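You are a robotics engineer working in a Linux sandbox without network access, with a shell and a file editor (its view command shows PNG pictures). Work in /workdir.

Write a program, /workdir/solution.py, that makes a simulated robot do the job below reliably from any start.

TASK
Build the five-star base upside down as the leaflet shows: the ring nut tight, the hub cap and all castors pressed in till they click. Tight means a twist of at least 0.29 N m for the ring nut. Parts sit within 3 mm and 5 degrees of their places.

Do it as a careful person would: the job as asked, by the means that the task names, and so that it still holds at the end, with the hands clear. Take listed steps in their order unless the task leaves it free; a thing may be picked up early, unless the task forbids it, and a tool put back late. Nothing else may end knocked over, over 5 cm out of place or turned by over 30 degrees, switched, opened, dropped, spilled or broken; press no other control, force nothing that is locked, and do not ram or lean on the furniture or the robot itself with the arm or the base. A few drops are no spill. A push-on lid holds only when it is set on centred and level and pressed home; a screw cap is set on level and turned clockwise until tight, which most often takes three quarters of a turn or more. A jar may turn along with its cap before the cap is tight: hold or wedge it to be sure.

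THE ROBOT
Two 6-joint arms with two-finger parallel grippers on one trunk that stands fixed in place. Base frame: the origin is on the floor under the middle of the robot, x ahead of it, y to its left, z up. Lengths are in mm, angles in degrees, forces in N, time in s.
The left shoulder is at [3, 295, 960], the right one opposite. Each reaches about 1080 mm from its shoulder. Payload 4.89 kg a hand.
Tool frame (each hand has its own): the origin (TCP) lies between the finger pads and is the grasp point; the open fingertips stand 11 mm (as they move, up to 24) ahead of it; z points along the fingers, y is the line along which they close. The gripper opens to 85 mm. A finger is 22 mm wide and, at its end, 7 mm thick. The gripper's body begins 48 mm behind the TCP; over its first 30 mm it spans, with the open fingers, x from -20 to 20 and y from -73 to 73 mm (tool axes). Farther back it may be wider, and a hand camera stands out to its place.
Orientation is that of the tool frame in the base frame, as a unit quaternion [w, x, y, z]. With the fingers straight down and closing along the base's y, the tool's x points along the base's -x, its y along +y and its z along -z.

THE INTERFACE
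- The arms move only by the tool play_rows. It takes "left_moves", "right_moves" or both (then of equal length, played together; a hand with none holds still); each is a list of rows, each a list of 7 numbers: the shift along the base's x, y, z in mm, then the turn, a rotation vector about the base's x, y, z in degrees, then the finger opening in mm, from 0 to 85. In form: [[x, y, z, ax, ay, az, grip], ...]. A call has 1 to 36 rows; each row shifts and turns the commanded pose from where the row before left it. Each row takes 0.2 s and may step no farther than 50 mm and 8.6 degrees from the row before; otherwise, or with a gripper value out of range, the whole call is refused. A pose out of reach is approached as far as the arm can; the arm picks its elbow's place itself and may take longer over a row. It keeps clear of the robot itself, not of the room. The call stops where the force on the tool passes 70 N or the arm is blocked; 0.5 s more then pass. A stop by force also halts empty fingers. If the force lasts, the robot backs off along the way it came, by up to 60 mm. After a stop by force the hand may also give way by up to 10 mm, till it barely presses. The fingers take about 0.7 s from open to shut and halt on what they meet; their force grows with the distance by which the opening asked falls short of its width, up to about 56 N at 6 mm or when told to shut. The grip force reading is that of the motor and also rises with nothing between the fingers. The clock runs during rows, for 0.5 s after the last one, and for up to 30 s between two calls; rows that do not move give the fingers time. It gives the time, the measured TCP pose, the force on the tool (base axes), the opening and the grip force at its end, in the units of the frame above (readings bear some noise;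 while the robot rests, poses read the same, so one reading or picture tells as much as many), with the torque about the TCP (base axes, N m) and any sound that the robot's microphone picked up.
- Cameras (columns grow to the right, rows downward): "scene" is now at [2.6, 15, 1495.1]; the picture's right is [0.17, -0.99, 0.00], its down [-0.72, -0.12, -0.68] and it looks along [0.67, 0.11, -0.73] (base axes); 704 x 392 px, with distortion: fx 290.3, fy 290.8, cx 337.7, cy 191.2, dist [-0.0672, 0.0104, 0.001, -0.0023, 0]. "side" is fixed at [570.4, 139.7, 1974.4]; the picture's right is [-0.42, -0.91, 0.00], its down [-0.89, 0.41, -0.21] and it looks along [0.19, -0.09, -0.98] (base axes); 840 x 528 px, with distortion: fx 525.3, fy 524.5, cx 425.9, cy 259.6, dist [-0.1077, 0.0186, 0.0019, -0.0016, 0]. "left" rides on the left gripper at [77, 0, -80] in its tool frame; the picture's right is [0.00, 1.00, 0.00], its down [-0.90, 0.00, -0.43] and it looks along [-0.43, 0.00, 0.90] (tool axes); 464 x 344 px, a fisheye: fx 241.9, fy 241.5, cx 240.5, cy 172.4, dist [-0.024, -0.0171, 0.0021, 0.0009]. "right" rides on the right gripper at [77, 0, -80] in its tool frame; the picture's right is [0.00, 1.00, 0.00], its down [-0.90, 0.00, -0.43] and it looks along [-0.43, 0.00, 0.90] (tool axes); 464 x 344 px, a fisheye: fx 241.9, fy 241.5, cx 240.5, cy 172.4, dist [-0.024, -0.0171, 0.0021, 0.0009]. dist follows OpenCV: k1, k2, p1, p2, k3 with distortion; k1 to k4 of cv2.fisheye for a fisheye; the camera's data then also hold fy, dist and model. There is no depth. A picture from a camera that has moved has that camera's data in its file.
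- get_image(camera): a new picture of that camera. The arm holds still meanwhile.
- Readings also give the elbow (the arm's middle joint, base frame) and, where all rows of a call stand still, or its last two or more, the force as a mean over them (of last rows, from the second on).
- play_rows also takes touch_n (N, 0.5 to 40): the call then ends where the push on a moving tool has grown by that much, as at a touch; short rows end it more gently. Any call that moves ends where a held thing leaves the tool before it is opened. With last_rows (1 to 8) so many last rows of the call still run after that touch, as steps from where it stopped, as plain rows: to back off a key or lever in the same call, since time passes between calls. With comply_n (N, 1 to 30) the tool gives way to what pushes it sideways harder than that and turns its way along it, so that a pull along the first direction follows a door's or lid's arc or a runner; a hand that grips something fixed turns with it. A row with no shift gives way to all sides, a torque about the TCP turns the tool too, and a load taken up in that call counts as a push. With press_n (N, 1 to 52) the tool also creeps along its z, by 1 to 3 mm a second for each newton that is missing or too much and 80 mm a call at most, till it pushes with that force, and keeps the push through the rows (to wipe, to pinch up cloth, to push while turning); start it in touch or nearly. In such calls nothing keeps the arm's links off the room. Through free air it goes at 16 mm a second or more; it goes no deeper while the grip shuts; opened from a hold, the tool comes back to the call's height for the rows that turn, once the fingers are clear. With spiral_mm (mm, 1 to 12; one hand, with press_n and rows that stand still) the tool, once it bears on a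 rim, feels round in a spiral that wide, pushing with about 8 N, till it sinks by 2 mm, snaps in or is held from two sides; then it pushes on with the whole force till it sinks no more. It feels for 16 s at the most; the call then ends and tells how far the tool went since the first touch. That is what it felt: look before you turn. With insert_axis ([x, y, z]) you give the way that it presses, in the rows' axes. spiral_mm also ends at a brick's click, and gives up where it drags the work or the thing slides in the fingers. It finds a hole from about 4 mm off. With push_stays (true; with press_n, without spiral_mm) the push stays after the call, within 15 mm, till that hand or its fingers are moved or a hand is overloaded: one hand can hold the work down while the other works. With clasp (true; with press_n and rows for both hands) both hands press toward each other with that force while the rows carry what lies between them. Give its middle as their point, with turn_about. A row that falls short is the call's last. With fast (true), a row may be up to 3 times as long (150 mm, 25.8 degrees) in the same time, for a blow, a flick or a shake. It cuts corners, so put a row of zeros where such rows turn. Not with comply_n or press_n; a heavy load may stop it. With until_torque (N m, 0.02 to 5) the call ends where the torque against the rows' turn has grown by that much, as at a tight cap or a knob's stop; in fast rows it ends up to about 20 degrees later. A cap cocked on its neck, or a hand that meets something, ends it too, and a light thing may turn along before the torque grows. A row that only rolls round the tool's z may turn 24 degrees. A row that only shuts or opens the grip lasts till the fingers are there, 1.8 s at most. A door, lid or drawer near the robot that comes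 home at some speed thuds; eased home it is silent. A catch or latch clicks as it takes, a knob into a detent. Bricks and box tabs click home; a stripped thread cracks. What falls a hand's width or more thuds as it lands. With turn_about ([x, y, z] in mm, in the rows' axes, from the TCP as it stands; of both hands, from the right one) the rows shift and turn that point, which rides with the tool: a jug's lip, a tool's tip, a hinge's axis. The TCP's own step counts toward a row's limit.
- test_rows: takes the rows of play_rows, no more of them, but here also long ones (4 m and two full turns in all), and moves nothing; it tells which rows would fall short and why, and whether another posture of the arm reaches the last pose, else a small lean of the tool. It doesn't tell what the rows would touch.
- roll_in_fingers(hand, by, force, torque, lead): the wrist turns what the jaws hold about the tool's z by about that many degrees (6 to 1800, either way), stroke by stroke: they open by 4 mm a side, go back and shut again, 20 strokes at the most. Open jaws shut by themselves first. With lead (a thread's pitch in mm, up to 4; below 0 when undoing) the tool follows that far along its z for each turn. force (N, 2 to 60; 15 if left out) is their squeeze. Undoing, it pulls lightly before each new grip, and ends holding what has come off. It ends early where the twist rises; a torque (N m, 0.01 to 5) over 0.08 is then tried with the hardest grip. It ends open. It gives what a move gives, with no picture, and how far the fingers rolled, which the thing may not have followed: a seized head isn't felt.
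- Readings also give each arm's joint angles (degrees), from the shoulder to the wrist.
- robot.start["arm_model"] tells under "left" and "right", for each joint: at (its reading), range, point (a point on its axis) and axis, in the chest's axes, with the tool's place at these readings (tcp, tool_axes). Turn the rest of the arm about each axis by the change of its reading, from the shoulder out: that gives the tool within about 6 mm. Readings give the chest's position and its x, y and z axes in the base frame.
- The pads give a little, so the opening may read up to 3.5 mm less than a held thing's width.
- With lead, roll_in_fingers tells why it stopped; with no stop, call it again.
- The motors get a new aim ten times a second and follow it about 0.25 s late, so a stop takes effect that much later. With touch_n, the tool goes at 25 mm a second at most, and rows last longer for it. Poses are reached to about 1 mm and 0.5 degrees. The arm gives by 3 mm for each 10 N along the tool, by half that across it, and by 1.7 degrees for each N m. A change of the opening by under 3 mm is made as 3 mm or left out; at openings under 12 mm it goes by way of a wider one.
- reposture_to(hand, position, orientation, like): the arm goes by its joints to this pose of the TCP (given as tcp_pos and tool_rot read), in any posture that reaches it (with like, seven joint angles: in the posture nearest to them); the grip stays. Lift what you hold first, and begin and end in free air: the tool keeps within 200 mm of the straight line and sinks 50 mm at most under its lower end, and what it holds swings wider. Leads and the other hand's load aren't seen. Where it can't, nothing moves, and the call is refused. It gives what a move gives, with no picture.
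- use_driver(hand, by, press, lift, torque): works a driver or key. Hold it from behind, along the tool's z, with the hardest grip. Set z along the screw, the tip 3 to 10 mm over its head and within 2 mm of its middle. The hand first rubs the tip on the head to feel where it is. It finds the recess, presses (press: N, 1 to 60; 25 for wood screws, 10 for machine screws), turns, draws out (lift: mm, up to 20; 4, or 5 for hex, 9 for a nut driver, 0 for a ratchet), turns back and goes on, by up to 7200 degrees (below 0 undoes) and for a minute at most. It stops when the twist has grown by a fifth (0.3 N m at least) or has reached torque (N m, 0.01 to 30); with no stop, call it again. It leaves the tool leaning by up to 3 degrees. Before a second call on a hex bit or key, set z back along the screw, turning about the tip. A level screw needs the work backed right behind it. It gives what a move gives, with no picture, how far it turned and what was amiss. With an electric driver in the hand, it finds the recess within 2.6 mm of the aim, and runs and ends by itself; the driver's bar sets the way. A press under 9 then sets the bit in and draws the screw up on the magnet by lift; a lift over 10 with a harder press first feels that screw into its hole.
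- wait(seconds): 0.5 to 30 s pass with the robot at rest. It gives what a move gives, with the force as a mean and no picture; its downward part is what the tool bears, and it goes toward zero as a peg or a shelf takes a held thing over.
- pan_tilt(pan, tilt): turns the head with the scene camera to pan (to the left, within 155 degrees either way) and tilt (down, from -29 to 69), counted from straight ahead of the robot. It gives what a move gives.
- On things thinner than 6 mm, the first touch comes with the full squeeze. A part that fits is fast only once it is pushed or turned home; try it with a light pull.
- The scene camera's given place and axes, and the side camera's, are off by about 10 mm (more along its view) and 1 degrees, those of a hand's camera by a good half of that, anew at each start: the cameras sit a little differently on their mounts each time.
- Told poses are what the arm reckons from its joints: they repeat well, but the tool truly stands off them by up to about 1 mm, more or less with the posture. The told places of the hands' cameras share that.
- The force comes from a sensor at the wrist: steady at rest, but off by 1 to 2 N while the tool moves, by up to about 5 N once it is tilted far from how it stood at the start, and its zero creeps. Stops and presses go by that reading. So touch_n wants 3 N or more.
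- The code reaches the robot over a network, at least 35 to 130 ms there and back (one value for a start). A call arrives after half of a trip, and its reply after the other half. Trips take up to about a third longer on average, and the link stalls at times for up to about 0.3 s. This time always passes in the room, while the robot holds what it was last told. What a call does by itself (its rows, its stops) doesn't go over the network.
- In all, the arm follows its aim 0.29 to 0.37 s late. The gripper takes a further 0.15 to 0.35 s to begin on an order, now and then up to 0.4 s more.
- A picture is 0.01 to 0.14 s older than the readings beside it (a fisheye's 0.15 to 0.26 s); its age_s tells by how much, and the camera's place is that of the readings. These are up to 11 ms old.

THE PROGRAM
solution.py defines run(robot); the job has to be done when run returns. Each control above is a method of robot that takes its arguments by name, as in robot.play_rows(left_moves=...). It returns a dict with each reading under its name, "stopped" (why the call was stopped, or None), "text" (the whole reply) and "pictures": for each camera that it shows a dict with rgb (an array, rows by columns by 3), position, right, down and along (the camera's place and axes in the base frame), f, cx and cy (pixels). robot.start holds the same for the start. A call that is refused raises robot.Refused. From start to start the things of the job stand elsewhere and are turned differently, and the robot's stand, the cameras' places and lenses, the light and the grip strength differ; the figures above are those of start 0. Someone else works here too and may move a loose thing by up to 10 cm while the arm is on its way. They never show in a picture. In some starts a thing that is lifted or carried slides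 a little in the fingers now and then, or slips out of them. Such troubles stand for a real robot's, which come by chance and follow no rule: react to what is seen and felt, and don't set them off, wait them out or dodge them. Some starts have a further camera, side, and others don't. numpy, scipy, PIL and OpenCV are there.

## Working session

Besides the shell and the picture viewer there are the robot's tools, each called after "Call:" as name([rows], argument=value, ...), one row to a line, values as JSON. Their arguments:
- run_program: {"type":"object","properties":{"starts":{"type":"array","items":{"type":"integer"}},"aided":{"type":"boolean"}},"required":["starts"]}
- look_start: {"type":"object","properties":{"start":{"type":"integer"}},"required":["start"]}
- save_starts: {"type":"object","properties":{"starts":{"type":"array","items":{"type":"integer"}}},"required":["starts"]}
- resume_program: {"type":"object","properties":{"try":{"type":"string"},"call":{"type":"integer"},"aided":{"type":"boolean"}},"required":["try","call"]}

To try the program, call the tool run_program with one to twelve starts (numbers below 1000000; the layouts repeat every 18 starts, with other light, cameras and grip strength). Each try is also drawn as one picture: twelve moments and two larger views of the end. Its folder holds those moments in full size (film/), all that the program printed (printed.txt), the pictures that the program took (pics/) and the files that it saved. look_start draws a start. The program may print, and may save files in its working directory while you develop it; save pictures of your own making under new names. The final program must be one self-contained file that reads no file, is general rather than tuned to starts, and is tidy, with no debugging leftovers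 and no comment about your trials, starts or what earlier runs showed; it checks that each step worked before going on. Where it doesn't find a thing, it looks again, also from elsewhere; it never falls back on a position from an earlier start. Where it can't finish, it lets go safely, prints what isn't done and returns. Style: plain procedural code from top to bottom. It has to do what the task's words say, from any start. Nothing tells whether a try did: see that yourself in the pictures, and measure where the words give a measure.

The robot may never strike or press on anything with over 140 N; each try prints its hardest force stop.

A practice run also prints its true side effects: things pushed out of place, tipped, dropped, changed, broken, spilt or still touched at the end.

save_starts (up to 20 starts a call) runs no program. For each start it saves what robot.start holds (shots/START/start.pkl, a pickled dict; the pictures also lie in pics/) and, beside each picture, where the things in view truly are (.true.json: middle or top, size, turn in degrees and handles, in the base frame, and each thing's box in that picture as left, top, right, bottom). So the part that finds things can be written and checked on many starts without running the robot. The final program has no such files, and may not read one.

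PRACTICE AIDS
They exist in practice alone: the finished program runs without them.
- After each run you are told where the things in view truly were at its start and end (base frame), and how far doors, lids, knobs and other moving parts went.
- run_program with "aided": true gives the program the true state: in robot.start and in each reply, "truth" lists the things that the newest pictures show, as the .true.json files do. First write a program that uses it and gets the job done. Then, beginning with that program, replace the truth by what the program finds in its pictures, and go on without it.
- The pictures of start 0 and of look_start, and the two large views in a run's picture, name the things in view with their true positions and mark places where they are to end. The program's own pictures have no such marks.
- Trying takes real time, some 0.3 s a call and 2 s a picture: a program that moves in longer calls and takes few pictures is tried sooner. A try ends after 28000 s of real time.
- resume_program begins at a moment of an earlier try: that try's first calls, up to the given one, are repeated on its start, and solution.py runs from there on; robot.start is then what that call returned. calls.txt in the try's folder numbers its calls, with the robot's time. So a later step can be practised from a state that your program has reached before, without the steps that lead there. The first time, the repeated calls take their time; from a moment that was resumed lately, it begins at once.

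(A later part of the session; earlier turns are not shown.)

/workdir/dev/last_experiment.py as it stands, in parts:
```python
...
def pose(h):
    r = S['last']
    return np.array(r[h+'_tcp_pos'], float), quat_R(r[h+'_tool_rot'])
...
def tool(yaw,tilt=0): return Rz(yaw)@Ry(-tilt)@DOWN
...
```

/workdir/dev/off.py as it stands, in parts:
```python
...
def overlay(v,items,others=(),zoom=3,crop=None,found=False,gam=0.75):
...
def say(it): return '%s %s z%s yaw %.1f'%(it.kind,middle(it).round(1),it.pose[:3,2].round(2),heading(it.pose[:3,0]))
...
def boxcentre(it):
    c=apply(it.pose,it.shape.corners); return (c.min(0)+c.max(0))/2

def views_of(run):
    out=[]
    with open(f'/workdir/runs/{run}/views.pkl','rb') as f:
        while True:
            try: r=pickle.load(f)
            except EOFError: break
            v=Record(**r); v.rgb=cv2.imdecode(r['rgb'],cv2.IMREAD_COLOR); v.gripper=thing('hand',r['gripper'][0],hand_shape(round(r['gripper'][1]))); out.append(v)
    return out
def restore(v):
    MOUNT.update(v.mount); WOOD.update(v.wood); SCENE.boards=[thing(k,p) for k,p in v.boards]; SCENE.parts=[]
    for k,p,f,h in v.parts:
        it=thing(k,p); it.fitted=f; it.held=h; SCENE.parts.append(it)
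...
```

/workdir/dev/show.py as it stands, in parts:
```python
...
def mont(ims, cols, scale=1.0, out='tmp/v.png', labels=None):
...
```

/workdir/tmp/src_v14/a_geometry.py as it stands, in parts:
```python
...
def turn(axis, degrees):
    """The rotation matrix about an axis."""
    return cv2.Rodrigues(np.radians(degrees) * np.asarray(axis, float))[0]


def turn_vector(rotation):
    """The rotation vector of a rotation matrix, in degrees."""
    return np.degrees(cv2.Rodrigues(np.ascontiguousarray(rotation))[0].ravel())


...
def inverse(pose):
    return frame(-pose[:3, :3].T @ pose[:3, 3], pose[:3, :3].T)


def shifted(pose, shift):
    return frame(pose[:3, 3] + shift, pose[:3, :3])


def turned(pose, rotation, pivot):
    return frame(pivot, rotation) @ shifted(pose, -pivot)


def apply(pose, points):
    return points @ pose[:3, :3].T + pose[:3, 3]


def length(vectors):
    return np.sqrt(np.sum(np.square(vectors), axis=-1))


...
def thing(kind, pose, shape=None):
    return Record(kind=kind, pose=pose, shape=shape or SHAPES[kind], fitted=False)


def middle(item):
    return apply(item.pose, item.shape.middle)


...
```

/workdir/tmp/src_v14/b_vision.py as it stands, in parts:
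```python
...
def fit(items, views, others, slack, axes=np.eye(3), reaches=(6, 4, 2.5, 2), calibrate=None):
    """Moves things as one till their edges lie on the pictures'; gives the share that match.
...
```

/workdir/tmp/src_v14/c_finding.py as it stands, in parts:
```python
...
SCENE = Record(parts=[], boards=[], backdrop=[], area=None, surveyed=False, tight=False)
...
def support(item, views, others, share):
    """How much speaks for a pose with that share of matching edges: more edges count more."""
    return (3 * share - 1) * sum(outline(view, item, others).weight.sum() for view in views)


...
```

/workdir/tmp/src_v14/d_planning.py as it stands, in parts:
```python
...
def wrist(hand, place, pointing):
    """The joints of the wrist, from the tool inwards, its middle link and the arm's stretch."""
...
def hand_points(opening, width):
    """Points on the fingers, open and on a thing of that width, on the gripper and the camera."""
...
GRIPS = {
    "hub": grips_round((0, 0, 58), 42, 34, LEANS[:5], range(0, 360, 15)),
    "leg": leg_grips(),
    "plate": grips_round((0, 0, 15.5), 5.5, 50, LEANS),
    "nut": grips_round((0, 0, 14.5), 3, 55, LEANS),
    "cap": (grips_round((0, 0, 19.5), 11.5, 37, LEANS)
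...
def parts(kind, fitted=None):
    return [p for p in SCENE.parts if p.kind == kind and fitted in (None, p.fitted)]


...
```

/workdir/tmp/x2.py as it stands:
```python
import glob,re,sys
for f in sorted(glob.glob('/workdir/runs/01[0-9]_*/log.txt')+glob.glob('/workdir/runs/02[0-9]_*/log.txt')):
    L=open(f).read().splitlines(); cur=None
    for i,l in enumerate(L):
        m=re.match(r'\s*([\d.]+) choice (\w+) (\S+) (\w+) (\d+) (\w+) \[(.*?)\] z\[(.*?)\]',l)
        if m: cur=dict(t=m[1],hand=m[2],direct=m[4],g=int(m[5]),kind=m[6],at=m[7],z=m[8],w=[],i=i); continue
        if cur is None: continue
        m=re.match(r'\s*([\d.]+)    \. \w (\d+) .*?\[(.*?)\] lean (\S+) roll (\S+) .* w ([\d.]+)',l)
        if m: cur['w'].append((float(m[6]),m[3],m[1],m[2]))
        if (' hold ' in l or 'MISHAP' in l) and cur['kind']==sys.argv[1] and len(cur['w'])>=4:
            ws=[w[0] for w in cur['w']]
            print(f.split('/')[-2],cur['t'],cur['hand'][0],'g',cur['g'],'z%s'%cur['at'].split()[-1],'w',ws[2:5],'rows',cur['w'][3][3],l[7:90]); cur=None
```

```bash
cd /workdir && for k in leg bush plate nut cap; do python3 tmp/x2.py $k | grep -E "016_|012_" ; done | sort -k1,1 -k2,2n | cut -c1-130; head -c 1500 runs/016_start35/calls.txt; ls runs/016_start35
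```

```text
012_start18 110.1 l g 0 z763.9 w [28.1, 28.1] rows 20 hold 0.85 moved [-0.1 -0.7 -0.1] [-0.1  0.2 -0.2]
012_start18 138.1 l g 0 z763.9 w [28.1, 28.1] rows 24 hold 0.94 moved [-0.4 -1.5 -0.2] [-0.2  0.1 -0.4]
012_start18 166.8 l g 0 z763.9 w [28.1, 28.1] rows 21 hold 0.83 moved [-0.  -0.3  0.1] [ 0.   0.1 -0.1]
012_start18 194.1 l g 0 z763.9 w [28.1, 28.1] rows 26 hold 0.96 moved [-0.9  0.3  0.1] [ 0.   0.2 -0.1]
012_start18 222.4 l g 0 z763.9 w [28.1, 28.1] rows 33 hold 0.87 moved [-0.3  0.2 -0.1] [ 0.1  0.  -0.2]
012_start18 252.4 l g 1 z757.9 w [48.4, 48.4] rows 24 hold 0.78 moved [-0.9 -0.5 -0.1] [ 0.  0. -0.]
012_start18 280.8 l g 0 z748.9 w [55.6, 54.7] rows 16 hold 0.66 moved [-0.  -0.2  0. ] [-0.   0.3  0. ]
012_start18 396.5 l g 0 z759.5 w [36.7, 36.7] rows 18 hold 0.85 moved [-1.4 -0.1  2.6] [ 0.  -0.1 -0. ]
012_start18 426.6 r g 0 z762.6 w [23.2, 23.2] rows 30 hold 0.74 moved [-2.   0.8  2.5] [0.1 0.1 0. ]
012_start18 464.9 r g 0 z753.6 w [22.0, 22.0] rows 16 hold 0.91 moved [-0.1  0.4  0. ] [ 0.  -0.3 -0. ]
012_start18 494.0 l g 0 z762.6 w [23.6, 23.6] rows 26 hold 0.89 moved [ 0.8 -0.3  0.2] [-0.  -0.3 -0. ]
012_start18 523.1 r g 0 z762.6 w [23.9, 23.9] rows 19 hold 0.75 moved [0.3 0.8 0.1] [ 0.1 -0.3  0. ]
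012_start18 557.4 l g 1 z762.6 w [23.9, 22.3] rows 27 hold 0.82 moved [ 0.7 -0.4  0.2] [-0.1 -0.2  0. ]
012_start20 105.9 l g 0 z763.9 w [28.1, 28.1] rows 22 hold 0.88 moved [-0.5  0.2  0.4] [0.  0.2 0. ]
012_start20 135.1 l g 0 z763.9 w [28.1, 28.1] rows 26 hold 0.94 moved [-0.4 -1.1  0. ] [-0.1  0.1 -0.3]
012_start20 166.4 l g 0 z763.9 w [28.1, 28.1] rows 23 hold 0.84 moved [-0.7  0.2  0.7] [ 0.  -0.   0.2]
012_start20 195.9 l g 0 z763.9 w [28.1, 28.1] rows 28 hold 0.96 moved [-0.2 -0.7  0.6] [ 0.  -0.  -0.3]
012_start20 227.0 l g 0 z754.9 w [28.1, 28.1] rows 13 hold 0.86 moved [-0.4 -0.2  0.5] [-0.  -0.1  0. ]
012_start20 255.4 l g 1 z757.9 w [50.0, 50.0] rows 24 hold 0.77 moved [-0.3  0.3  0. ] [-0.2 -0.1  0. ]
012_start20 285.4 l g 0 z748.9 w [54.0, 54.0] rows 16 hold 0.69 moved [-0.1  0.2  0.1] [-0.   0.3  0. ]
012_start20 408.3 l g 0 z750.5 w [36.7, 36.7] rows 15 hold 0.8 moved [-0.1 -0.2  0.1] [ 0.   0.4 -0. ]
012_start20 446.2 r g 0 z762.6 w [23.8, 23.8] rows 18 hold 0.88 moved [ 0.5 -0.1  0.1] [-0.  -0.3 -0. ]
012_start20 477.9 l g 0 z753.6 w [23.8, 23.8] rows 19 hold 0.86 moved [-2.4 -0.1  2.5] [0. 0. 0.]
012_start20 509.5 l g 0 z762.6 w [23.8, 23.8] rows 27 hold 0.81 moved [-1.7 -0.2  2.6] [-0.  -0.1  0. ]
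012_start20 588.4 r g 0 z762.6 w [23.8, 23.8] rows 21 hold 0.92 moved [ 0.7 -0.2  0.2] [-0.  -0.3  0. ]
012_start20 619.8 l g 1 z762.6 w [22.0, 22.0] rows 26 hold 0.7 moved [ 0.2 -0.7  0.1] [-0.1  0.1  0. ]
012_start22 162.7 l g 0 z764. w [28.0, 28.0] rows 18 hold 0.84 moved [-0.2 -0.8  0.1] [-0.1  0.1 -0.1]
012_start22 192.1 l g 0 z763.9 w [28.0, 28.0] rows 21 hold 0.77 moved [ 0.3 -0.7 -0.4] [-0.1  0.  -0.2]
012_start22 221.8 l g 0 z763.9 w [28.0, 28.0] rows 26 hold 0.94 moved [-0.7 -0.2  0.2] [ 0.  -0.  -0.1]
012_start22 256.7 l g 0 z763.9 w [28.0, 28.0] rows 31 hold 0.8 moved [-0.2 -0.7  0. ] [-0.  -0.2 -0.2]
012_start22 288.6 l g 0 z763.9 w [28.0, 28.0] rows 28 hold 0.94 moved [-0.2 -0.3  0.1] [-0.  -0.2 -0.2]
012_start22 321.3 l g 4 z758. w [48.4, 48.4, 48.4] rows 36 hold 0.85 moved [-2.3 -0.2  3.3] [0.  0.5 0. ]
012_start22 357.8 l g 1 z757.9 w [54.0, 54.0] rows 20 hold 0.66 moved [-1.6 -0.6  2.5] [-0.  -0.5 -0. ]
012_start22 485.3 l g 0 z750.5 w [36.8, 36.8] rows 14 hold 0.68 moved [ 0.2 -0.1  0.1] [ 0.   0.2 -0. ]
012_start22 518.2 r g 0 z753.6 w [23.6, 23.6] rows 17 hold 0.62 moved [0.2 1.  0.1] [ 0.1 -0.1  0. ]
012_start22 554.4 l g 0 z753.6 w [24.0, 24.0] rows 16 hold 0.9 moved [-1.4 -0.1  2.7] [-0. -0.  0.]
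012_start22 584.8 l g 0 z753.6 w [22.4, 22.4] rows 24 hold 0.71 moved [ 0.2 -0.3  0.1] [-0.1 -0.2  0. ]
012_start22 618.7 r g 4 z762.6 w [23.6, 23.2] rows 33 hold 0.4 moved [-4.5 -0.1 -2.1] [-0.  -6.9 -0. ]
012_start22 687.5 l g 1 z753.6 w [23.6, 23.6] rows 18 hold 0.78 moved [0.5 0.3 0.1] [ 0.  -0.2 -0. ]
012_start23 102.2 l g 0 z763.9 w [28.1, 28.1] rows 18 hold 0.79 moved [-0.1  0.1 -0.1] [0.  0.1 0. ]
016_start33 105.6 l g 0 z764. w [28.0, 28.0] rows 20 hold 0.82 moved [ 0.1  0.4 -0.5] [0.  0.3 0. ]
016_start33 134.3 l g 0 z764. w [28.0, 28.0] rows 24 hold 0.91 moved [-0.4  0.2 -0.1] [0.  0.2 0.1]
016_start33 164.7 l g 0 z763.9 w [28.0, 28.0] rows 21 hold 0.81 moved [ 0.5 -0.3 -0.2] [ 0.   0.1 -0.2]
016_start33 194.0 l g 0 z764. w [28.0, 28.0] rows 26 hold 0.92 moved [-0.7  1.3 -0.2] [ 0.2 -0.1  0.2]
016_start33 235.3 l g 0 z764. w [28.0, 28.0] rows 31 hold 0.84 moved [-0.5  0.8 -0.1] [0.1 0.1 0. ]
016_start33 267.6 l g 0 z757.9 w [50.0, 50.0] rows 24 hold 0.85 moved [-0.2  0.3 -0.1] [-0.1 -0.3  0. ]
016_start33 296.9 l g 0 z747.4 w [56.0, 56.0] rows 16 hold 0.67 moved [-0.2  0.  -0.2] [ 0.  -0.1 -0. ]
016_start33 412.7 l g 0 z759.5 w [36.8, 36.8] rows 20 hold 0.79 moved [-1.9 -0.3  2.6] [-0.  -0.1  0. ]
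016_start33 446.5 r g 0 z762.6 w [22.0, 22.0] rows 29 hold 0.79 moved [-0.2  0.8 -0. ] [ 0.2 -0.1  0. ]
016_start33 475.9 r g 0 z762.6 w [22.4, 22.4] rows 16 hold 0.69 moved [-0.6  1.  -0.1] [ 0.1 -0.  -0. ]
016_start33 502.2 r g 0 z762.6 w [23.6, 23.6] rows 13 hold 0.75 moved [0.5 0.4 0.1] [ 0.1 -0.3  0. ]
016_start33 533.8 l g 0 z753.6 w [22.8, 22.8] rows 24 hold 0.85 moved [0.4 0.1 0.2] [ 0.  -0.1  0. ]
016_start33 579.1 l g 3 z761.6 w [23.6, 23.6] rows 31 hold 0.73 moved [-0.4  0.2 -0.1] [-0.   0.3  0. ]
016_start34 112.9 l g 0 z763.9 w [28.1, 28.1] rows 18 hold 0.84 moved [0.  0.7 0.9] [ 0.1 -0.1  0.2]
016_start34 142.6 l g 0 z763.9 w [28.1, 28.1] rows 24 hold 0.93 moved [0.3 1.  1.1] [ 0.1 -0.3  0.1]
016_start34 173.6 l g 0 z763.9 w [28.1, 28.1] rows 25 hold 0.85 moved [0.5 0.2 0.7] [ 0.  -0.3  0.1]
016_start34 204.2 l g 0 z763.9 w [28.1, 28.1] rows 28 hold 0.93 moved [0.  1.4 0.5] [ 0.2 -0.1  0.3]
016_start34 236.8 l g 7 z763.9 w [28.1, 28.1] rows 36 hold 0.83 moved [-0.8  0.7  0.1] [ 0.1  0.  -0.1]
016_start34 269.1 l g 1 z758. w [50.0, 50.0] rows 25 hold 0.82 moved [ 0.1  0.6 -0.3] [-0.1 -0.2  0. ]
016_start34 300.0 l g 2 z756.1 w [55.6, 55.6] rows 24 hold 0.64 moved [ 0.   0.  -0.3] [ 0.  -0.3  0. ]
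016_start34 436.6 l g 0 z750.5 w [37.3, 37.3] rows 14 hold 0.62 moved [0.5 0.1 0.1] [ 0.   0.2 -0. ]
016_start34 464.6 l g 0 z753.6 w [23.5, 23.5] rows 23 hold 0.87 moved [-0.2  0.5 -0. ] [ 0.1 -0.1  0. ]
016_start34 497.4 l g 0 z753.6 w [23.2, 23.2] rows 18 hold 0.92 moved [0.4 0.5 0.1] [ 0.1 -0.2  0. ]
016_start34 531.9 r g 0 z753.6 w [23.2, 23.2] rows 17 hold 0.76 moved [0.5 0.1 0.2] [ 0.  -0.2  0. ]
016_start34 564.2 l g 1 z762.6 w [24.0, 24.0] rows 28 hold 0.79 moved [0.3 0.4 0.1] [ 0.1 -0.2 -0. ]
016_start34 601.6 r g 2 z762.6 w [23.5, 23.5] rows 23 hold 0.71 moved [-0.1 -0.  -0. ] [-0.   0.3  0. ]
016_start35 111.9 l g 0 z763.9 w [28.0, 28.0] rows 22 hold 0.95 moved [ 3.4 -0.8 -1.6] [-0.   3.6 -0.4]
016_start35 141.0 l g 0 z763.9 w [28.0, 28.0] rows 20 hold 0.83 moved [-0.9 -1.1  0.4] [-0.1  0.2 -0.3]
016_start35 168.3 l g 0 z763.9 w [28.0, 28.0] rows 23 hold 0.82 moved [ 0.9 -0.2 -1.6] [ 0.   2.  -0.3]
016_start35 196.4 l g 0 z763.9 w [28.0, 28.0] rows 26 hold 0.96 moved [-1.1  0.3  0. ] [-0.1  0.2  0.2]
016_start35 226.4 l g 0 z763.9 w [28.0, 28.0] rows 33 hold 0.86 moved [ 1.4 -0.4 -2.2] [ 0.1  2.4 -0.4]
016_start35 256.7 l g 1 z757.9 w [48.4, 48.4] rows 25 hold 0.8 moved [-0.8  0.1 -0.2] [-0.   0.2  0. ]
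016_start35 285.3 l g 1 z756.4 w [54.8, 54.8] rows 20 hold 0.74 moved [-1.1 -0.1 -0.2] [-0.  -0.1  0. ]
016_start35 399.4 l g 6 z754.4 w [37.2, 37.2] rows 18 hold 0.92 moved [ 0.2  0.1 -0. ] [0. 0. 0.]
016_start35 433.5 r g 0 z762.6 w [22.8, 22.8] rows 18 hold 0.79 moved [-0.1 -0.4  0. ] [-0.  -0.2  0. ]
016_start35 469.3 l g 0 z762.6 w [23.6, 23.6] rows 20 hold 0.82 moved [ 0.2 -0.4  0.1] [-0.1 -0.2  0. ]
016_start35 495.2 l g 0 z753.6 w [22.0, 22.0] rows 24 hold 0.82 moved [-1.8  0.2 -0.4] [ 0.   0.1 -0. ]
016_start35 523.6 l g 1 z753.6 w [22.8, 22.8] rows 16 hold 0.86 moved [-0.6 -0.1 -0.1] [ 0. -0. -0.]
016_start35 552.8 l g 2 z762.6 w [24.0, 24.0] rows 25 hold 0.86 moved [-0.3 -0.  -0. ] [ 0.   0.1 -0. ]
016_start36 113.8 l g 0 z763.9 w [28.1, 28.1] rows 20 hold 0.84 moved [-0.4  1.2 -0.3] [0.1 0.2 0.2]
016_start36 143.0 l g 0 z763.9 w [28.1, 28.1] rows 24 hold 0.92 moved [-0.4  0.7  0.3] [0.  0.  0.3]
016_start36 173.2 l g 0 z763.9 w [28.1, 28.1] rows 21 hold 0.8 moved [-0.4  0.5 -0.2] [ 0.2  0.2 -0.2]
016_start36 202.0 l g 0 z763.9 w [28.1, 28.1] rows 26 hold 0.93 moved [-0.7  0.6  0.1] [0.1 0.1 0.1]
016_start36 231.8 l g 0 z763.9 w [28.1, 28.1] rows 33 hold 0.85 moved [-0.8 -0.7  0.1] [ 0.1  0.  -0.3]
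016_start36 262.8 l g 1 z758. w [48.4, 48.4] rows 24 hold 0.8 moved [-0.2 -0.4 -0.1] [ 0.   0.2 -0. ]
016_start36 292.4 l g 0 z748.9 w [55.6, 55.6] rows 16 hold 0.58 moved [-0.1 -0.2  0. ] [-0.   0.2 -0. ]
016_start36 409.4 l g 0 z759.5 w [36.8, 36.8] rows 18 hold 0.77 moved [0.6 0.3 0.2] [ 0.   0.2 -0. ]
016_start36 441.1 r g 0 z762.6 w [23.2, 23.2] rows 30 hold 0.73 moved [-0.1  0.2  0. ] [ 0.  -0.1  0. ]
016_start36 477.7 r g 0 z753.6 w [22.3, 22.3] rows 19 hold 0.66 moved [ 0.   0.9 -0. ] [ 0.1 -0.1  0. ]
016_start36 512.6 l g 0 z762.6 w [23.6, 23.6] rows 26 hold 0.9 moved [ 0.4 -0.4  0.1] [-0.1 -0.3 -0. ]
016_start36 543.2 r g 0 z762.6 w [24.0, 24.0] rows 19 hold 0.85 moved [0.8 0.5 0.2] [ 0.1 -0.4  0. ]
016_start36 578.6 l g 2 z762.6 w [22.3, 22.3] rows 27 hold 0.86 moved [0.4 0.1 0.1] [ 0. -0. -0.]
1 2.5 s play_rows
2 4.3 s play_rows
3 4.4 s get_image
4 6.3 s play_rows
5 6.3 s get_image
6 8.6 s play_rows
7 8.7 s get_image
8 10.5 s play_rows
9 10.6 s get_image
10 12.6 s play_rows
11 15.1 s play_rows
12 15.1 s get_image
13 17.0 s play_rows
14 17.0 s get_image
15 19.5 s play_rows
16 19.6 s get_image
17 21.7 s play_rows
18 21.7 s get_image
19 25.7 s play_rows
20 25.8 s get_image
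21 28.7 s play_rows
22 28.7 s get_image
23 31.6 s play_rows
24 31.7 s get_image
25 34.4 s play_rows
26 34.4 s get_image
27 39.7 s play_rows
28 42.7 s play_rows
29 42.8 s get_image
30 45.3 s play_rows
31 45.3 s get_image
32 48.0 s play_rows
33 48.1 s get_image
34 50.5 s play_rows
35 50.6 s get_image
36 82.6 s play_rows
37 82.7 s get_image
38 85.0 s play_rows
39 85.1 s get_image
40 87.4 s play_rows
41 89.7 s play_rows
42 91.9 s play_rows
43 94.9 s play_rows
44 97.3 s play_rows
45 98.7 s play_rows
46 99.6 s play_rows
47 102.1 s play_rows
48 102.1 s get_image
49 104.4 s play_rows
50 104.5 s get_image
51 109.2 s play_rows
52 109.4 s get_image
53 111.9 s play_rows
54 112.0 s get_image
55 114.7 s play_rows
56 116.8 s play_rows
57 118.2 s play_rows
58 123.3 s play_rows
59 123.3 s get_image
60 126.5 s play_rows
61 129.4 s play_rows
62 130.7 s play_rows
63 131.5 s play_rows
64 133.8 s play_rows
65 133.9 s get_image
66 138.6 s play_rows
67 138.7 s get_image
68 141.0 s play_rows
69 141.0 s get_image
70 143.2 s play_rows
71 145.2 s play_rows
72 146.6 s play_rows
73 151.3 s play_rows
74 151.4 s get_image
75 154.5calls.txt
film
film.png
log.txt
pics
printed.txt
solution.py
views.pkl
```

```bash
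cd /workdir && cat > tmp/x3.py <<'E'
exec(open('dev/off.py').read())
ims=[];labs=[]
for a in sys.argv[1:]:
    run,idx=a.split(':'); V=views_of(run)
    for i in map(int,idx.split(',')):
        v=V[i]; restore(v); it=[p for p in SCENE.parts if p.held][0]; tool=v.gripper.pose; others=[p for p in SCENE.parts if p is not it]
        hold=inverse(tool)@it.pose; res=[]
        for tip,dx,dz,spin in product(range(-45,46,15),(-12,-6,0,6,12),(-6,0,6,12),(0,)):
            h=shifted(turned(hold,turn(Y,tip),hold[:3,3]),np.array([dx,0,dz]))
            r=thing('castor',tool@h); sh=fit([r],[v],others,(4,3,4,6,6,6),tool[:3,:3],reaches=(14,9,6,4,2.5,2))
            res.append((support(r,[v],others,sh),sh,r))
        res.sort(key=first,reverse=True)
        for s,sh,r in res[:3]:
            h=inverse(tool)@r.pose
            print(i,round(s),round(sh,2),'hold',hold[:3,3],'->',h[:3,3],'turn(tool)',turn_vector(h[:3,:3]@hold[:3,:3].T),'world',middle(r),boxcentre(r),r.pose[:3,2])
        ims.append(overlay(v,[res[0][2]],others,zoom=2,gam=0.6)); labs.append(i)
mont(ims,2,labels=labs)
E
python3 tmp/x3.py 016_start35:99,113,127
```

```text
99 94 0.66 hold [-0.43  1.94  7.98] -> [-20.45   1.04  20.64] turn(tool) [-1.72 11.03 -1.3 ] world [640.42 333.28 859.54] [640.36 333.54 845.32] [0.19 0.01 0.98]
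99 90 0.64 hold [-0.43  1.94  7.98] -> [-23.41   1.21  19.9 ] turn(tool) [-7.56  2.34  3.78] world [641.98 333.55 862.15] [641.98 334.57 845.19] [ 0.05 -0.14  0.99]
99 87 0.64 hold [-0.43  1.94  7.98] -> [-22.15   2.62  21.59] turn(tool) [-8.07  9.28 -1.98] world [642.19 334.98 860.07] [642.09 336.41 844.81] [ 0.17 -0.05  0.98]
113 102 0.71 hold [0.25 2.42 7.61] -> [-18.2    0.42  25.54] turn(tool) [-7.17  1.02  6.51] world [644.24 332.19 855.54] [644.24 332.97 838.22] [ 0.03 -0.16  0.99]
113 63 0.57 hold [0.25 2.42 7.61] -> [-15.51   1.72  27.03] turn(tool) [-8.91 10.85  3.35] world [643.3  333.41 852.58] [643.21 334.71 837.11] [ 0.2  -0.12  0.97]
113 54 0.49 hold [0.25 2.42 7.61] -> [-9.63  0.53 17.97] turn(tool) [-4.25 14.14 -3.1 ] world [632.84 331.52 854.82] [632.67 332.17 841.16] [0.25 0.02 0.97]
127 33 0.43 hold [0.02 1.24 8.06] -> [-13.4    2.53   5.5 ] turn(tool) [ -1.   -14.75  -9.2 ] world [624.76 333.52 865.9 ] [624.92 333.67 853.77] [-0.26  0.07  0.96]
127 31 0.43 hold [0.02 1.24 8.06] -> [-13.76   2.4    4.73] turn(tool) [  0.72 -16.26  -6.49] world [624.47 333.37 866.71] [624.7  333.18 854.71] [-0.28  0.06  0.96]
127 13 0.37 hold [0.02 1.24 8.06] -> [-16.13  -0.41   8.95] turn(tool) [ -0.37 -22.75  -3.97] world [629.31 330.88 865.4 ] [629.67 331.36 854.36] [-0.39  0.01  0.92]
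```

View /workdir/tmp/v.png

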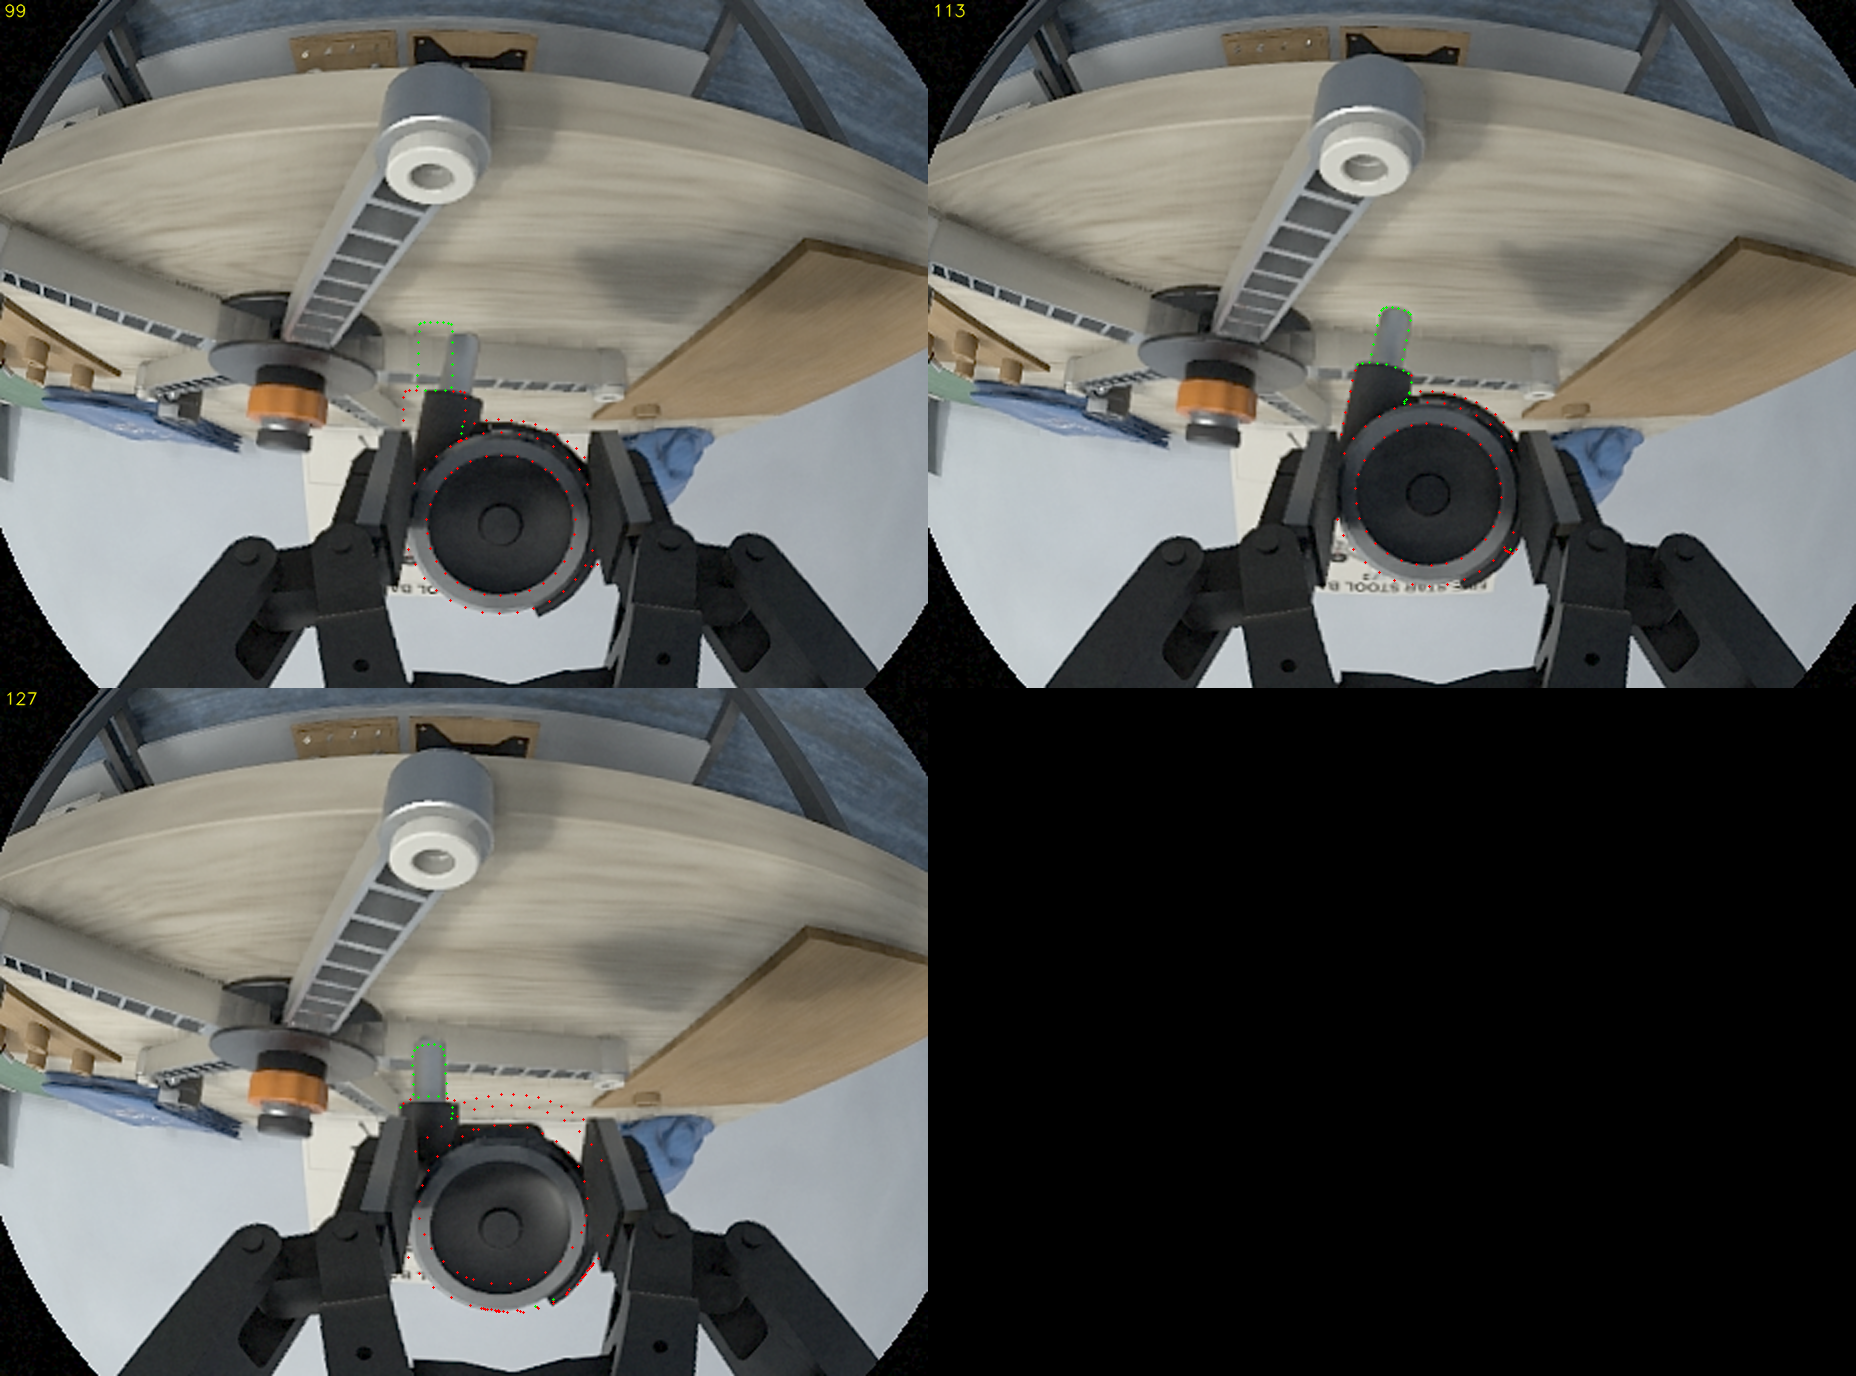

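```bash
cd /workdir && grep -n "MISHAP" runs/016_start3[346]/log.txt; t=$(grep MISHAP runs/016_start33/log.txt | awk '{print $1}'); awk -v t=$t '$1>t-30 && $1<t+75' runs/016_start33/log.txt | grep -v "view" | cut -c1-170 | grep -v "w 8[45]\.[0-9]  *$"; for s in 33 34 35 36; do echo $s; grep -E "calibrated|stroke| left " runs/016_start$s/log.txt | grep -v -E "view|choice" | awk '{printf "%s | ", substr($0,8,60)}' | cut -c1-1300; echo; done
```

```text
runs/016_start33/log.txt:512: 699.3 MISHAP the fingers met something on their way down | fitting 3 castor(s)
 670.0    . r 5 [572.   16.1 846.8] lean 1 roll -3 F [-0.1 -0.7 -0.8] Mz -0.01 w 43.6  
 673.0    . r 13 touch_=5 [571.6  16.4 822. ] lean 0 roll -2 F [-0.1 -0.4  0.7] Mz 0.0 w 43.6 the force on the tool changed by as much 
 673.0 left 4.2 [-0.1  0.3]
 674.7    . r 5 press_=25 [571.7  16.1 820.6] lean 1 roll -3 F [-4.4 -3.7 20.8] Mz -0.01 w 43.6  heard: snap
 676.9    . r 1 [571.7  16.1 820.6] lean 1 roll -3 F [-0.2 -0.3 -0.1] Mz -0.02 w 55.2  
 677.8    . r 1 [571.4  16.3 834.7] lean 0 roll -2 F [-1.  -0.6 -0.5] Mz -0.02 w 55.2  
 680.0 base 0.72 11 moved [ 0.2 -0.3  0. ] [ 0.   0.  -0.1]
 680.0 confirm 0.58 moved [ 0.6 -0.2  0.8] [0.1 0.2 0.1]
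 680.0 choice left 4.2 True 14 castor [ 602.1 -110.1  766.1] z[ 0.82  0.57 -0.03] yaw -54.6
 691.8 inspect 0.66 castor [ 603.5 -112.3  765.1] z[ 0.82  0.57 -0.04] yaw -55.0 moved [ 1.4 -2.2 -1. ] [-1.6 -0.4 -0.5]
 691.8 choice left 4.3 True 14 castor [ 603.5 -112.3  765.1] z[ 0.82  0.57 -0.04] yaw -55.0
 696.1    . l 11 [ 608.6 -109.7  823.9] lean 48 roll 41 F [-0.6  1.8 -1.1] Mz 0.19 w 65.2  
 698.0    . l 12 touch_=5 [ 608.4 -109.5  808. ] lean 48 roll 41 F [-1.6  1.8  1.1] Mz 0.23 w 65.2 the force on the tool changed by as much 
 699.3    . l 9 touch_=5 [ 608.6 -109.3  808.2] lean 49 roll 41 F [-1.3  2.2  0.1] Mz 0.19 w 65.2 the force on the tool changed by as much 
 699.3 MISHAP the fingers met something on their way down | fitting 3 castor(s)
 701.0    . l 5 [ 608.6 -109.6  877.6] lean 49 roll 41 F [-1.2  1.7 -1.4] Mz 0.22 w 65.2  
 730.5 base 0.66 11 moved [-0.  -0.4 -0. ] [ 0. -0. -0.]
 730.5    check 0.58 castor [ 601.4 -110.6  765.9] z[ 0.82  0.58 -0.03] yaw -54.3
 730.5    check 0.6 castor [ 723.  -114.6  765.7] z[ 0.81  0.58 -0.12] yaw -53.4
 730.5    check 0.55 castor [ 840.2 -111.7  767.1] z[-0.5   0.85 -0.14] yaw 29.7
 730.5 stock {'hub': 1, 'plate': 1, 'leg': 5, 'castor': 5, 'nut': 1, 'bush': 5, 'cap': 1}
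 730.5 choice right 4.9 True 14 castor [ 840.2 -111.7  767.1] z[-0.5   0.85 -0.14] yaw 29.7
 742.7 inspect 0.63 castor [ 841.7 -111.6  764.9] z[-0.49  0.85 -0.18] yaw 28.7 moved [ 1.5  0.2 -2.2] [-2.  -1.1 -0.8]
 742.7 choice right 5.0 True 14 castor [ 841.7 -111.6  764.9] z[-0.49  0.85 -0.18] yaw 28.7
 747.0    . r 11 [ 840.3 -105.7  818. ] lean 55 roll 94 F [-2.6  1.3 -0.1] Mz 0.22 w 65.2  
 750.0    . r 11 touch_=5 [ 840.4 -104.7  769.5] lean 56 roll 94 F [-2.4  1.1  0.4] Mz 0.2 w 65.2  
 752.4    . r 1 [ 840.3 -104.6  769.4] lean 56 roll 94 F [-2.8  0.5  2.9] Mz 0.22 w 54.4  
 759.4    . r 31 [840.8 -54.3 860. ] lean 45 roll -56 F [-1.6  0.8 -1. ] Mz 0.01 w 54.4  
 759.4 hold 0.72 moved [ 1.1  1.  -0.1] [ 0.  -0.2  0.4]
 759.4 base 0.89 11 moved [-0.3  1.2 -0. ] [0.  0.  0.3]
 759.4 carrier 0.94 moved [ 0.  -0.1 -0. ] [ 0. -0.  0.]
 762.4    . r 6 [821.  -38.1 846.8] lean 45 roll -57 F [-1.2  1.1 -0.1] Mz -0.03 w 54.4  
 765.5    . r 13 touch_=5 [821.1 -38.4 820.5] lean 45 roll -58 F [-1.4  1.9  1.1] Mz -0.06 w 54.4 the force on the tool changed by as much 
 765.5 left 3.2 [ 0.1 -0.2]
 767.2    . r 5 press_=25 [821.3 -37.7 820.2] lean 45 roll -58 F [-0.6  0.  23.1] Mz -0.01 w 54.4  
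 769.0    . r 5 press_=40 [821.1 -38.  818.8] lean 46 roll -58 F [-5.6 -3.8 38.8] Mz -0.02 w 54.4  heard: snap
 771.1    . r 1 [821.2 -38.  818.9] lean 46 roll -58 F [-1.3  1.4  0.2] Mz -0.03 w 65.2  
 772.1    . r 1 [807.  -27.1 814.2] lean 45 roll -59 F [-1.7  0.7  0.3] Mz 0.05 w 65.2  
33
calibrated right 4 0.85 hub [810.2 128.6 776.7] z[0. 0. 1.]  | calibrated left 4 0.84 hub [811.5 126.8 776.7] z[ 0. -0.  1. | left 0.2 [-0.1  0.5] | left -0.3 [0.2 0. ] | left 0.1 [ 0.1 -0.3] | left 0.0 [0.1 0.6] | left 0.3 [1.  0.2] | left 0.5 [ 0.3 -0.3] | left -1.2 [ 0.4 -0.4] | stroke None 0 | stroke None 0 | stroke None 0 | stroke stopped in row 21 (left hand): the torque grew by the | left -0.8 [1.3 0.2] | left 4.4 [-0.1 -0.5] | left 4.8 [0.  0.3] | left 3.5 [0.1 0.1] |    . l 3 press_=10 spiral=4 [785.3 376.8 793.6] lean 0 roll  | left 3.5 [3.7 3.9] |    . l 3 press_=10 spiral=4 [945.9 174.7 794.4] lean 46 roll | left 5.2 [-0.2  0.1] | left 4.2 [ 0.3 -0. ] | left 4.2 [-0.1  0.3] | left 3.2 [ 0.1 -0.2] | left 3.3 [ 0.5 -0.3] | left 3.0 [0.4 0.3] | 

34
calibrated right 4 0.82 hub [873.6 181.9 776.7] z[-0. -0.  1 | calibrated left 4 0.88 hub [874.3 181.4 776.7] z[-0.  0.  1. | left -0.8 [-0.2  0.1] | left -0.7 [-0.  -0.1] | left -0.2 [ 0.3 -0.4] | left -0.4 [-0.1 -0. ] | left -0.0 [0.1 0.1] | left 0.5 [0.3 0.2] | left -1.5 [0.1 0.5] | stroke None 0 | stroke None 0 | stroke None 0 | stroke stopped in row 21 (left hand): the torque grew by the | left 1.7 [-0.1 -0.2] |    . l 3 press_=10 spiral=4 [752.  409.6 794.2] lean 0 roll  | left 4.9 [-0.7 -1. ] |    . l 3 press_=10 spiral=4 [562.6 221.8 793.9] lean 0 roll  | left 4.7 [-0.2 -0.1] | left 5.3 [-0.2  0.1] |    . l 3 press_=10 spiral=4 [985.4 287.  796. ] lean 15 roll | left 4.2 [-2.5  1.3] | left 6.2 [-2.7 -2. ] | left 3.6 [-0.1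 -0.1] | left 3.5 [0.3 0.3] | left 3.8 [ 0.4 -0.3] | left 3.7 [ 0.6 -0.2] | left 4.1 [0.5 0.2] | 

35
calibrated right 4 0.82 hub [892.4 218.4 776.7] z[-0. -0.  1 | calibrated left 4 0.87 hub [891.1 217.3 776.7] z[-0. -0.  1. | left -0.4 [ 0.1 -0.5] | left -0.6 [0.2 0.1] | left -0.3 [-0.3 -0.3] | left -0.5 [ 0.  -0.1] | left 0.0 [ 0.8 -0.5] | left 0.4 [0.5 0.2] | left -1.1 [ 0.3 -0.3] | stroke None 0 | stroke None 0 | stroke None 0 | stroke stopped in row 20 (left hand): the torque grew by the | left 1.6 [ 0.5 -0.2] | left 5.8 [-0.6 -3.9] | left 5.3 [0.2 0.6] |    . l 3 press_=10 spiral=4 [830.6 433.9 794.7] lean 0 roll  | left 5.9 [-0.6 -0.2] |    . l 3 press_=10 spiral=4 [901.3  10.6 796.5] lean 15 roll | left 5.7 [1.4 1.8] |    . l 3 press_=10 spiral=4 [1014.7  248.5  796.7] lean 30 r | left 5.5 [-1.2  2.6] | left 4.9 [-0.2  0.6] | left 3.5 [0.4 0.2] |    . r 21 [ 809.6 -216.5  829.4] lean 13 roll 15 F [ 0.3 -1. | 

36
calibrated right 4 0.85 hub [852.3  81.7 776.7] z[-0. -0.  1 | calibrated left 4 0.87 hub [851.5  80.4 776.7] z[-0. -0.  1. | left 0.2 [-0.   0.3] | left -0.3 [0.8 0.3] | left -0.1 [-0.1 -0.5] | left 0.1 [ 0.9 -0.2] | left -0.2 [ 0.1 -0.4] | left 0.4 [-0.2 -0.5] | left -0.0 [-0.5  0.1] | stroke None 0 | stroke None 0 | stroke None 0 | stroke stopped in row 21 (left hand): the torque grew by the | left 1.5 [ 0.3 -0.1] | left 5.3 [-1.  -3.9] | left 5.6 [-1.9 -1.8] | left 4.7 [-0.4  0.1] | left 4.9 [-1.4  0.6] |    . l 3 press_=10 spiral=4 [985.2 140.6 796.2] lean 32 roll | left 4.6 [-2.4 -1. ] | left 4.2 [-0.3 -0.1] | left 3.7 [3.4 1.5] | left 3.5 [0.2 0.2] | left 5.2 [-0.1  0. ] | left 3.5 [0.5 0. ] | 
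```

```bash
cd /workdir && awk '$1>680 && $1<692' runs/016_start33/log.txt | cut -c1-150; awk '$1>770 && $1<880' runs/016_start33/log.txt | grep -E "choice|inspect|touch" | cut -c1-150; cat > tmp/x4.py <<'E'
exec(open('dev/off.py').read())
V=views_of('016_start33'); i=int(sys.argv[1]); v=V[i]; restore(v)
it=min(parts('castor',False),key=lambda p:length(middle(p)-(603,-112,765)))
tool=it.pose@GRIPS['castor'][14].pose; tool[:3,3]=(608.4,-109.5,808)
print(tool)
P=apply(tool,hand_points(65,65)); J=wrist('left',tool[:3,3],tool[:3,2]); print(J.joints,J.stretch)
for p in SCENE.parts+SCENE.boards:
    S=apply(p.pose,p.shape.samples[:,0]); D=length(S[:,None]-P[None]); k=np.unravel_index(D.argmin(),D.shape)
    if D.min()<60: print(say(p),p.fitted,D.min().round(1),hand_points(65,65)[k[1]],S[k[0]])
ims=[overlay(V[j],SCENE.parts,zoom=2) for j in (i-1,i)]
mont(ims,2)
E
python3 tmp/x4.py $(awk '$1>680 && $1<692 && $2=="view"{v=$3} END{print v}' runs/016_start33/log.txt)
```

```text
 685.2    . r 14 [ 560.1 -559.8 1000.8] lean 0 roll 31 F [ 0.1 -0.1 -0.1] Mz 0.01 w 85.2  
 689.1    . l 16 [ 604.1 -110.5  844.1] lean 0 roll 19 F [0.4 0.5 0.2] Mz 0.02 w 85.2  
 689.1    view 87 left
 691.8    . l 9 [ 607.5 -107.5  834.9] lean 0 roll 64 F [0.6 1.  0.3] Mz 0.02 w 85.2  
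 691.8    view 88 left
 691.8 inspect 0.66 castor [ 603.5 -112.3  765.1] z[ 0.82  0.57 -0.04] yaw -55.0 moved [ 1.4 -2.2 -1. ] [-1.6 -0.4 -0.5]
 691.8 choice left 4.3 True 14 castor [ 603.5 -112.3  765.1] z[ 0.82  0.57 -0.04] yaw -55.0
 774.9 choice right 10.1 False 108 castor [ 601.4 -110.6  765.9] z[ 0.82  0.58 -0.03] yaw -54.3
 782.8 inspect 0.69 castor [ 602.4 -111.   765.2] z[ 0.82  0.57 -0.04] yaw -55.0 moved [ 1.  -0.3 -0.7] [-2.1 -1.3 -0.7]
 782.8 choice right 10.2 False 108 castor [ 602.4 -111.   765.2] z[ 0.82  0.57 -0.04] yaw -55.0
 790.0    . r 11 touch_=5 [ 603.1 -110.7  775.5] lean 12 roll 13 F [-0.8 -0.6  0.3] Mz 0.01 w 65.2  
 797.8    . r 9 touch_=5 [688.2  -7.9 771.2] lean 0 roll 6 F [-0.2 -0.1  0.8] Mz 0.0 w 54.4 the force on the tool changed by as much 
 800.1 choice left 4.1 True 14 castor [686.8  -6.2 761.5] z[0.87 0.5  0.  ] yaw -60.2
 810.9 inspect 0.66 castor [687.7  -6.8 760.5] z[ 0.87  0.49 -0.01] yaw -60.7 moved [ 0.9 -0.6 -1. ] [-0.5  0.3 -0.4]
 810.9 choice left 4.1 True 14 castor [687.7  -6.8 760.5] z[ 0.87  0.49 -0.01] yaw -60.7
 818.3    . l 10 touch_=5 [693.   -5.6 767.1] lean 46 roll 34 F [-1.1  0.8 -1.1] Mz 0.13 w 65.2  
 833.1    . l 13 touch_=5 [953.7 190.7 818.7] lean 45 roll -3 F [0.7 2.1 1.8] Mz -0.24 w 54.4 the force on the tool changed by as much 
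 842.3 choice left 11.3 False 109 castor [ 723.  -114.6  765.7] z[ 0.81  0.58 -0.12] yaw -53.4
 849.3 inspect 0.65 castor [ 724.5 -116.5  765.8] z[ 0.81  0.58 -0.13] yaw -53.1 moved [ 1.4 -1.9  0.1] [-0.8  0.6  0.1]
 849.3 choice left 11.4 False 110 castor [ 724.5 -116.5  765.8] z[ 0.81  0.58 -0.13] yaw -53.1
 856.7    . l 11 touch_=5 [ 727.8 -114.4  777.2] lean 25 roll 57 F [-1.1  1.3 -0.1] Mz 0.11 w 64.8  
 866.5    . l 9 touch_=5 [669.  327.7 772.6] lean 15 roll -3 F [ 0.3  1.  -0.2] Mz 0.06 w 54.4 the force on the tool changed by as much 
 868.8 choice left 4.0 True 14 castor [666.7 330.1 761.5] z[1. 0. 0.] yaw -90.0
 874.6 inspect 0.67 castor [667.6 329.1 760.4] z[ 1.   -0.   -0.01] yaw -90.1 moved [ 1.  -1.  -1.1] [-0.7  0.5 -0.1]
 874.6 choice left 4.1 True 14 castor [667.6 329.1 760.4] z[ 1.   -0.   -0.01] yaw -90.1
[[  -0.63   -0.57   -0.53  608.4 ]
 [  -0.29    0.8    -0.52 -109.5 ]
 [   0.72   -0.18   -0.67  808.  ]
 [   0.      0.      0.      1.  ]]
[[ 735.51   16.7   970.73]
 [ 650.42   49.42 1011.82]
 [ 674.47  111.95 1011.82]
 [ 698.51  174.49 1011.82]
 [ 602.74  211.32 1004.05]] 686.0457655399665
leg [625.3  69.4 754.8] z[ 0. -0.  1.] yaw -139.8 True 58.4 [-18.    64.5  -28.05] [565.    -2.38 769.63]
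castor [ 602.1 -110.1  766.1] z[ 0.82  0.57 -0.03] yaw -54.6 False 1.7 [-11.    40.    17.95] [584.   -85.05 780.89]
castor [572.   17.3 810.9] z[ 0. -0.  1.] yaw -154.7 True 32.1 [-18.    64.5  -62.05] [598.56   7.08 825.79]
castor [ 722.6 -114.7  766.6] z[ 0.81  0.58 -0.13] yaw -53.0 False 48.2 [-18.   -64.5  -28.05] [ 700.78 -127.11  789.9 ]
bush [553.2   8.9 763.1] z[ 0. -0.  1.] yaw 25.2 True 58.7 [-18.    64.5  -28.05] [562.02   0.88 776.63]
castor board [ 737.  -286.   755.5] z[0. 0. 1.] yaw 0.0 False 42.8 [-11.   -40.    17.95] [ 652.87 -169.24  767.  ]
```

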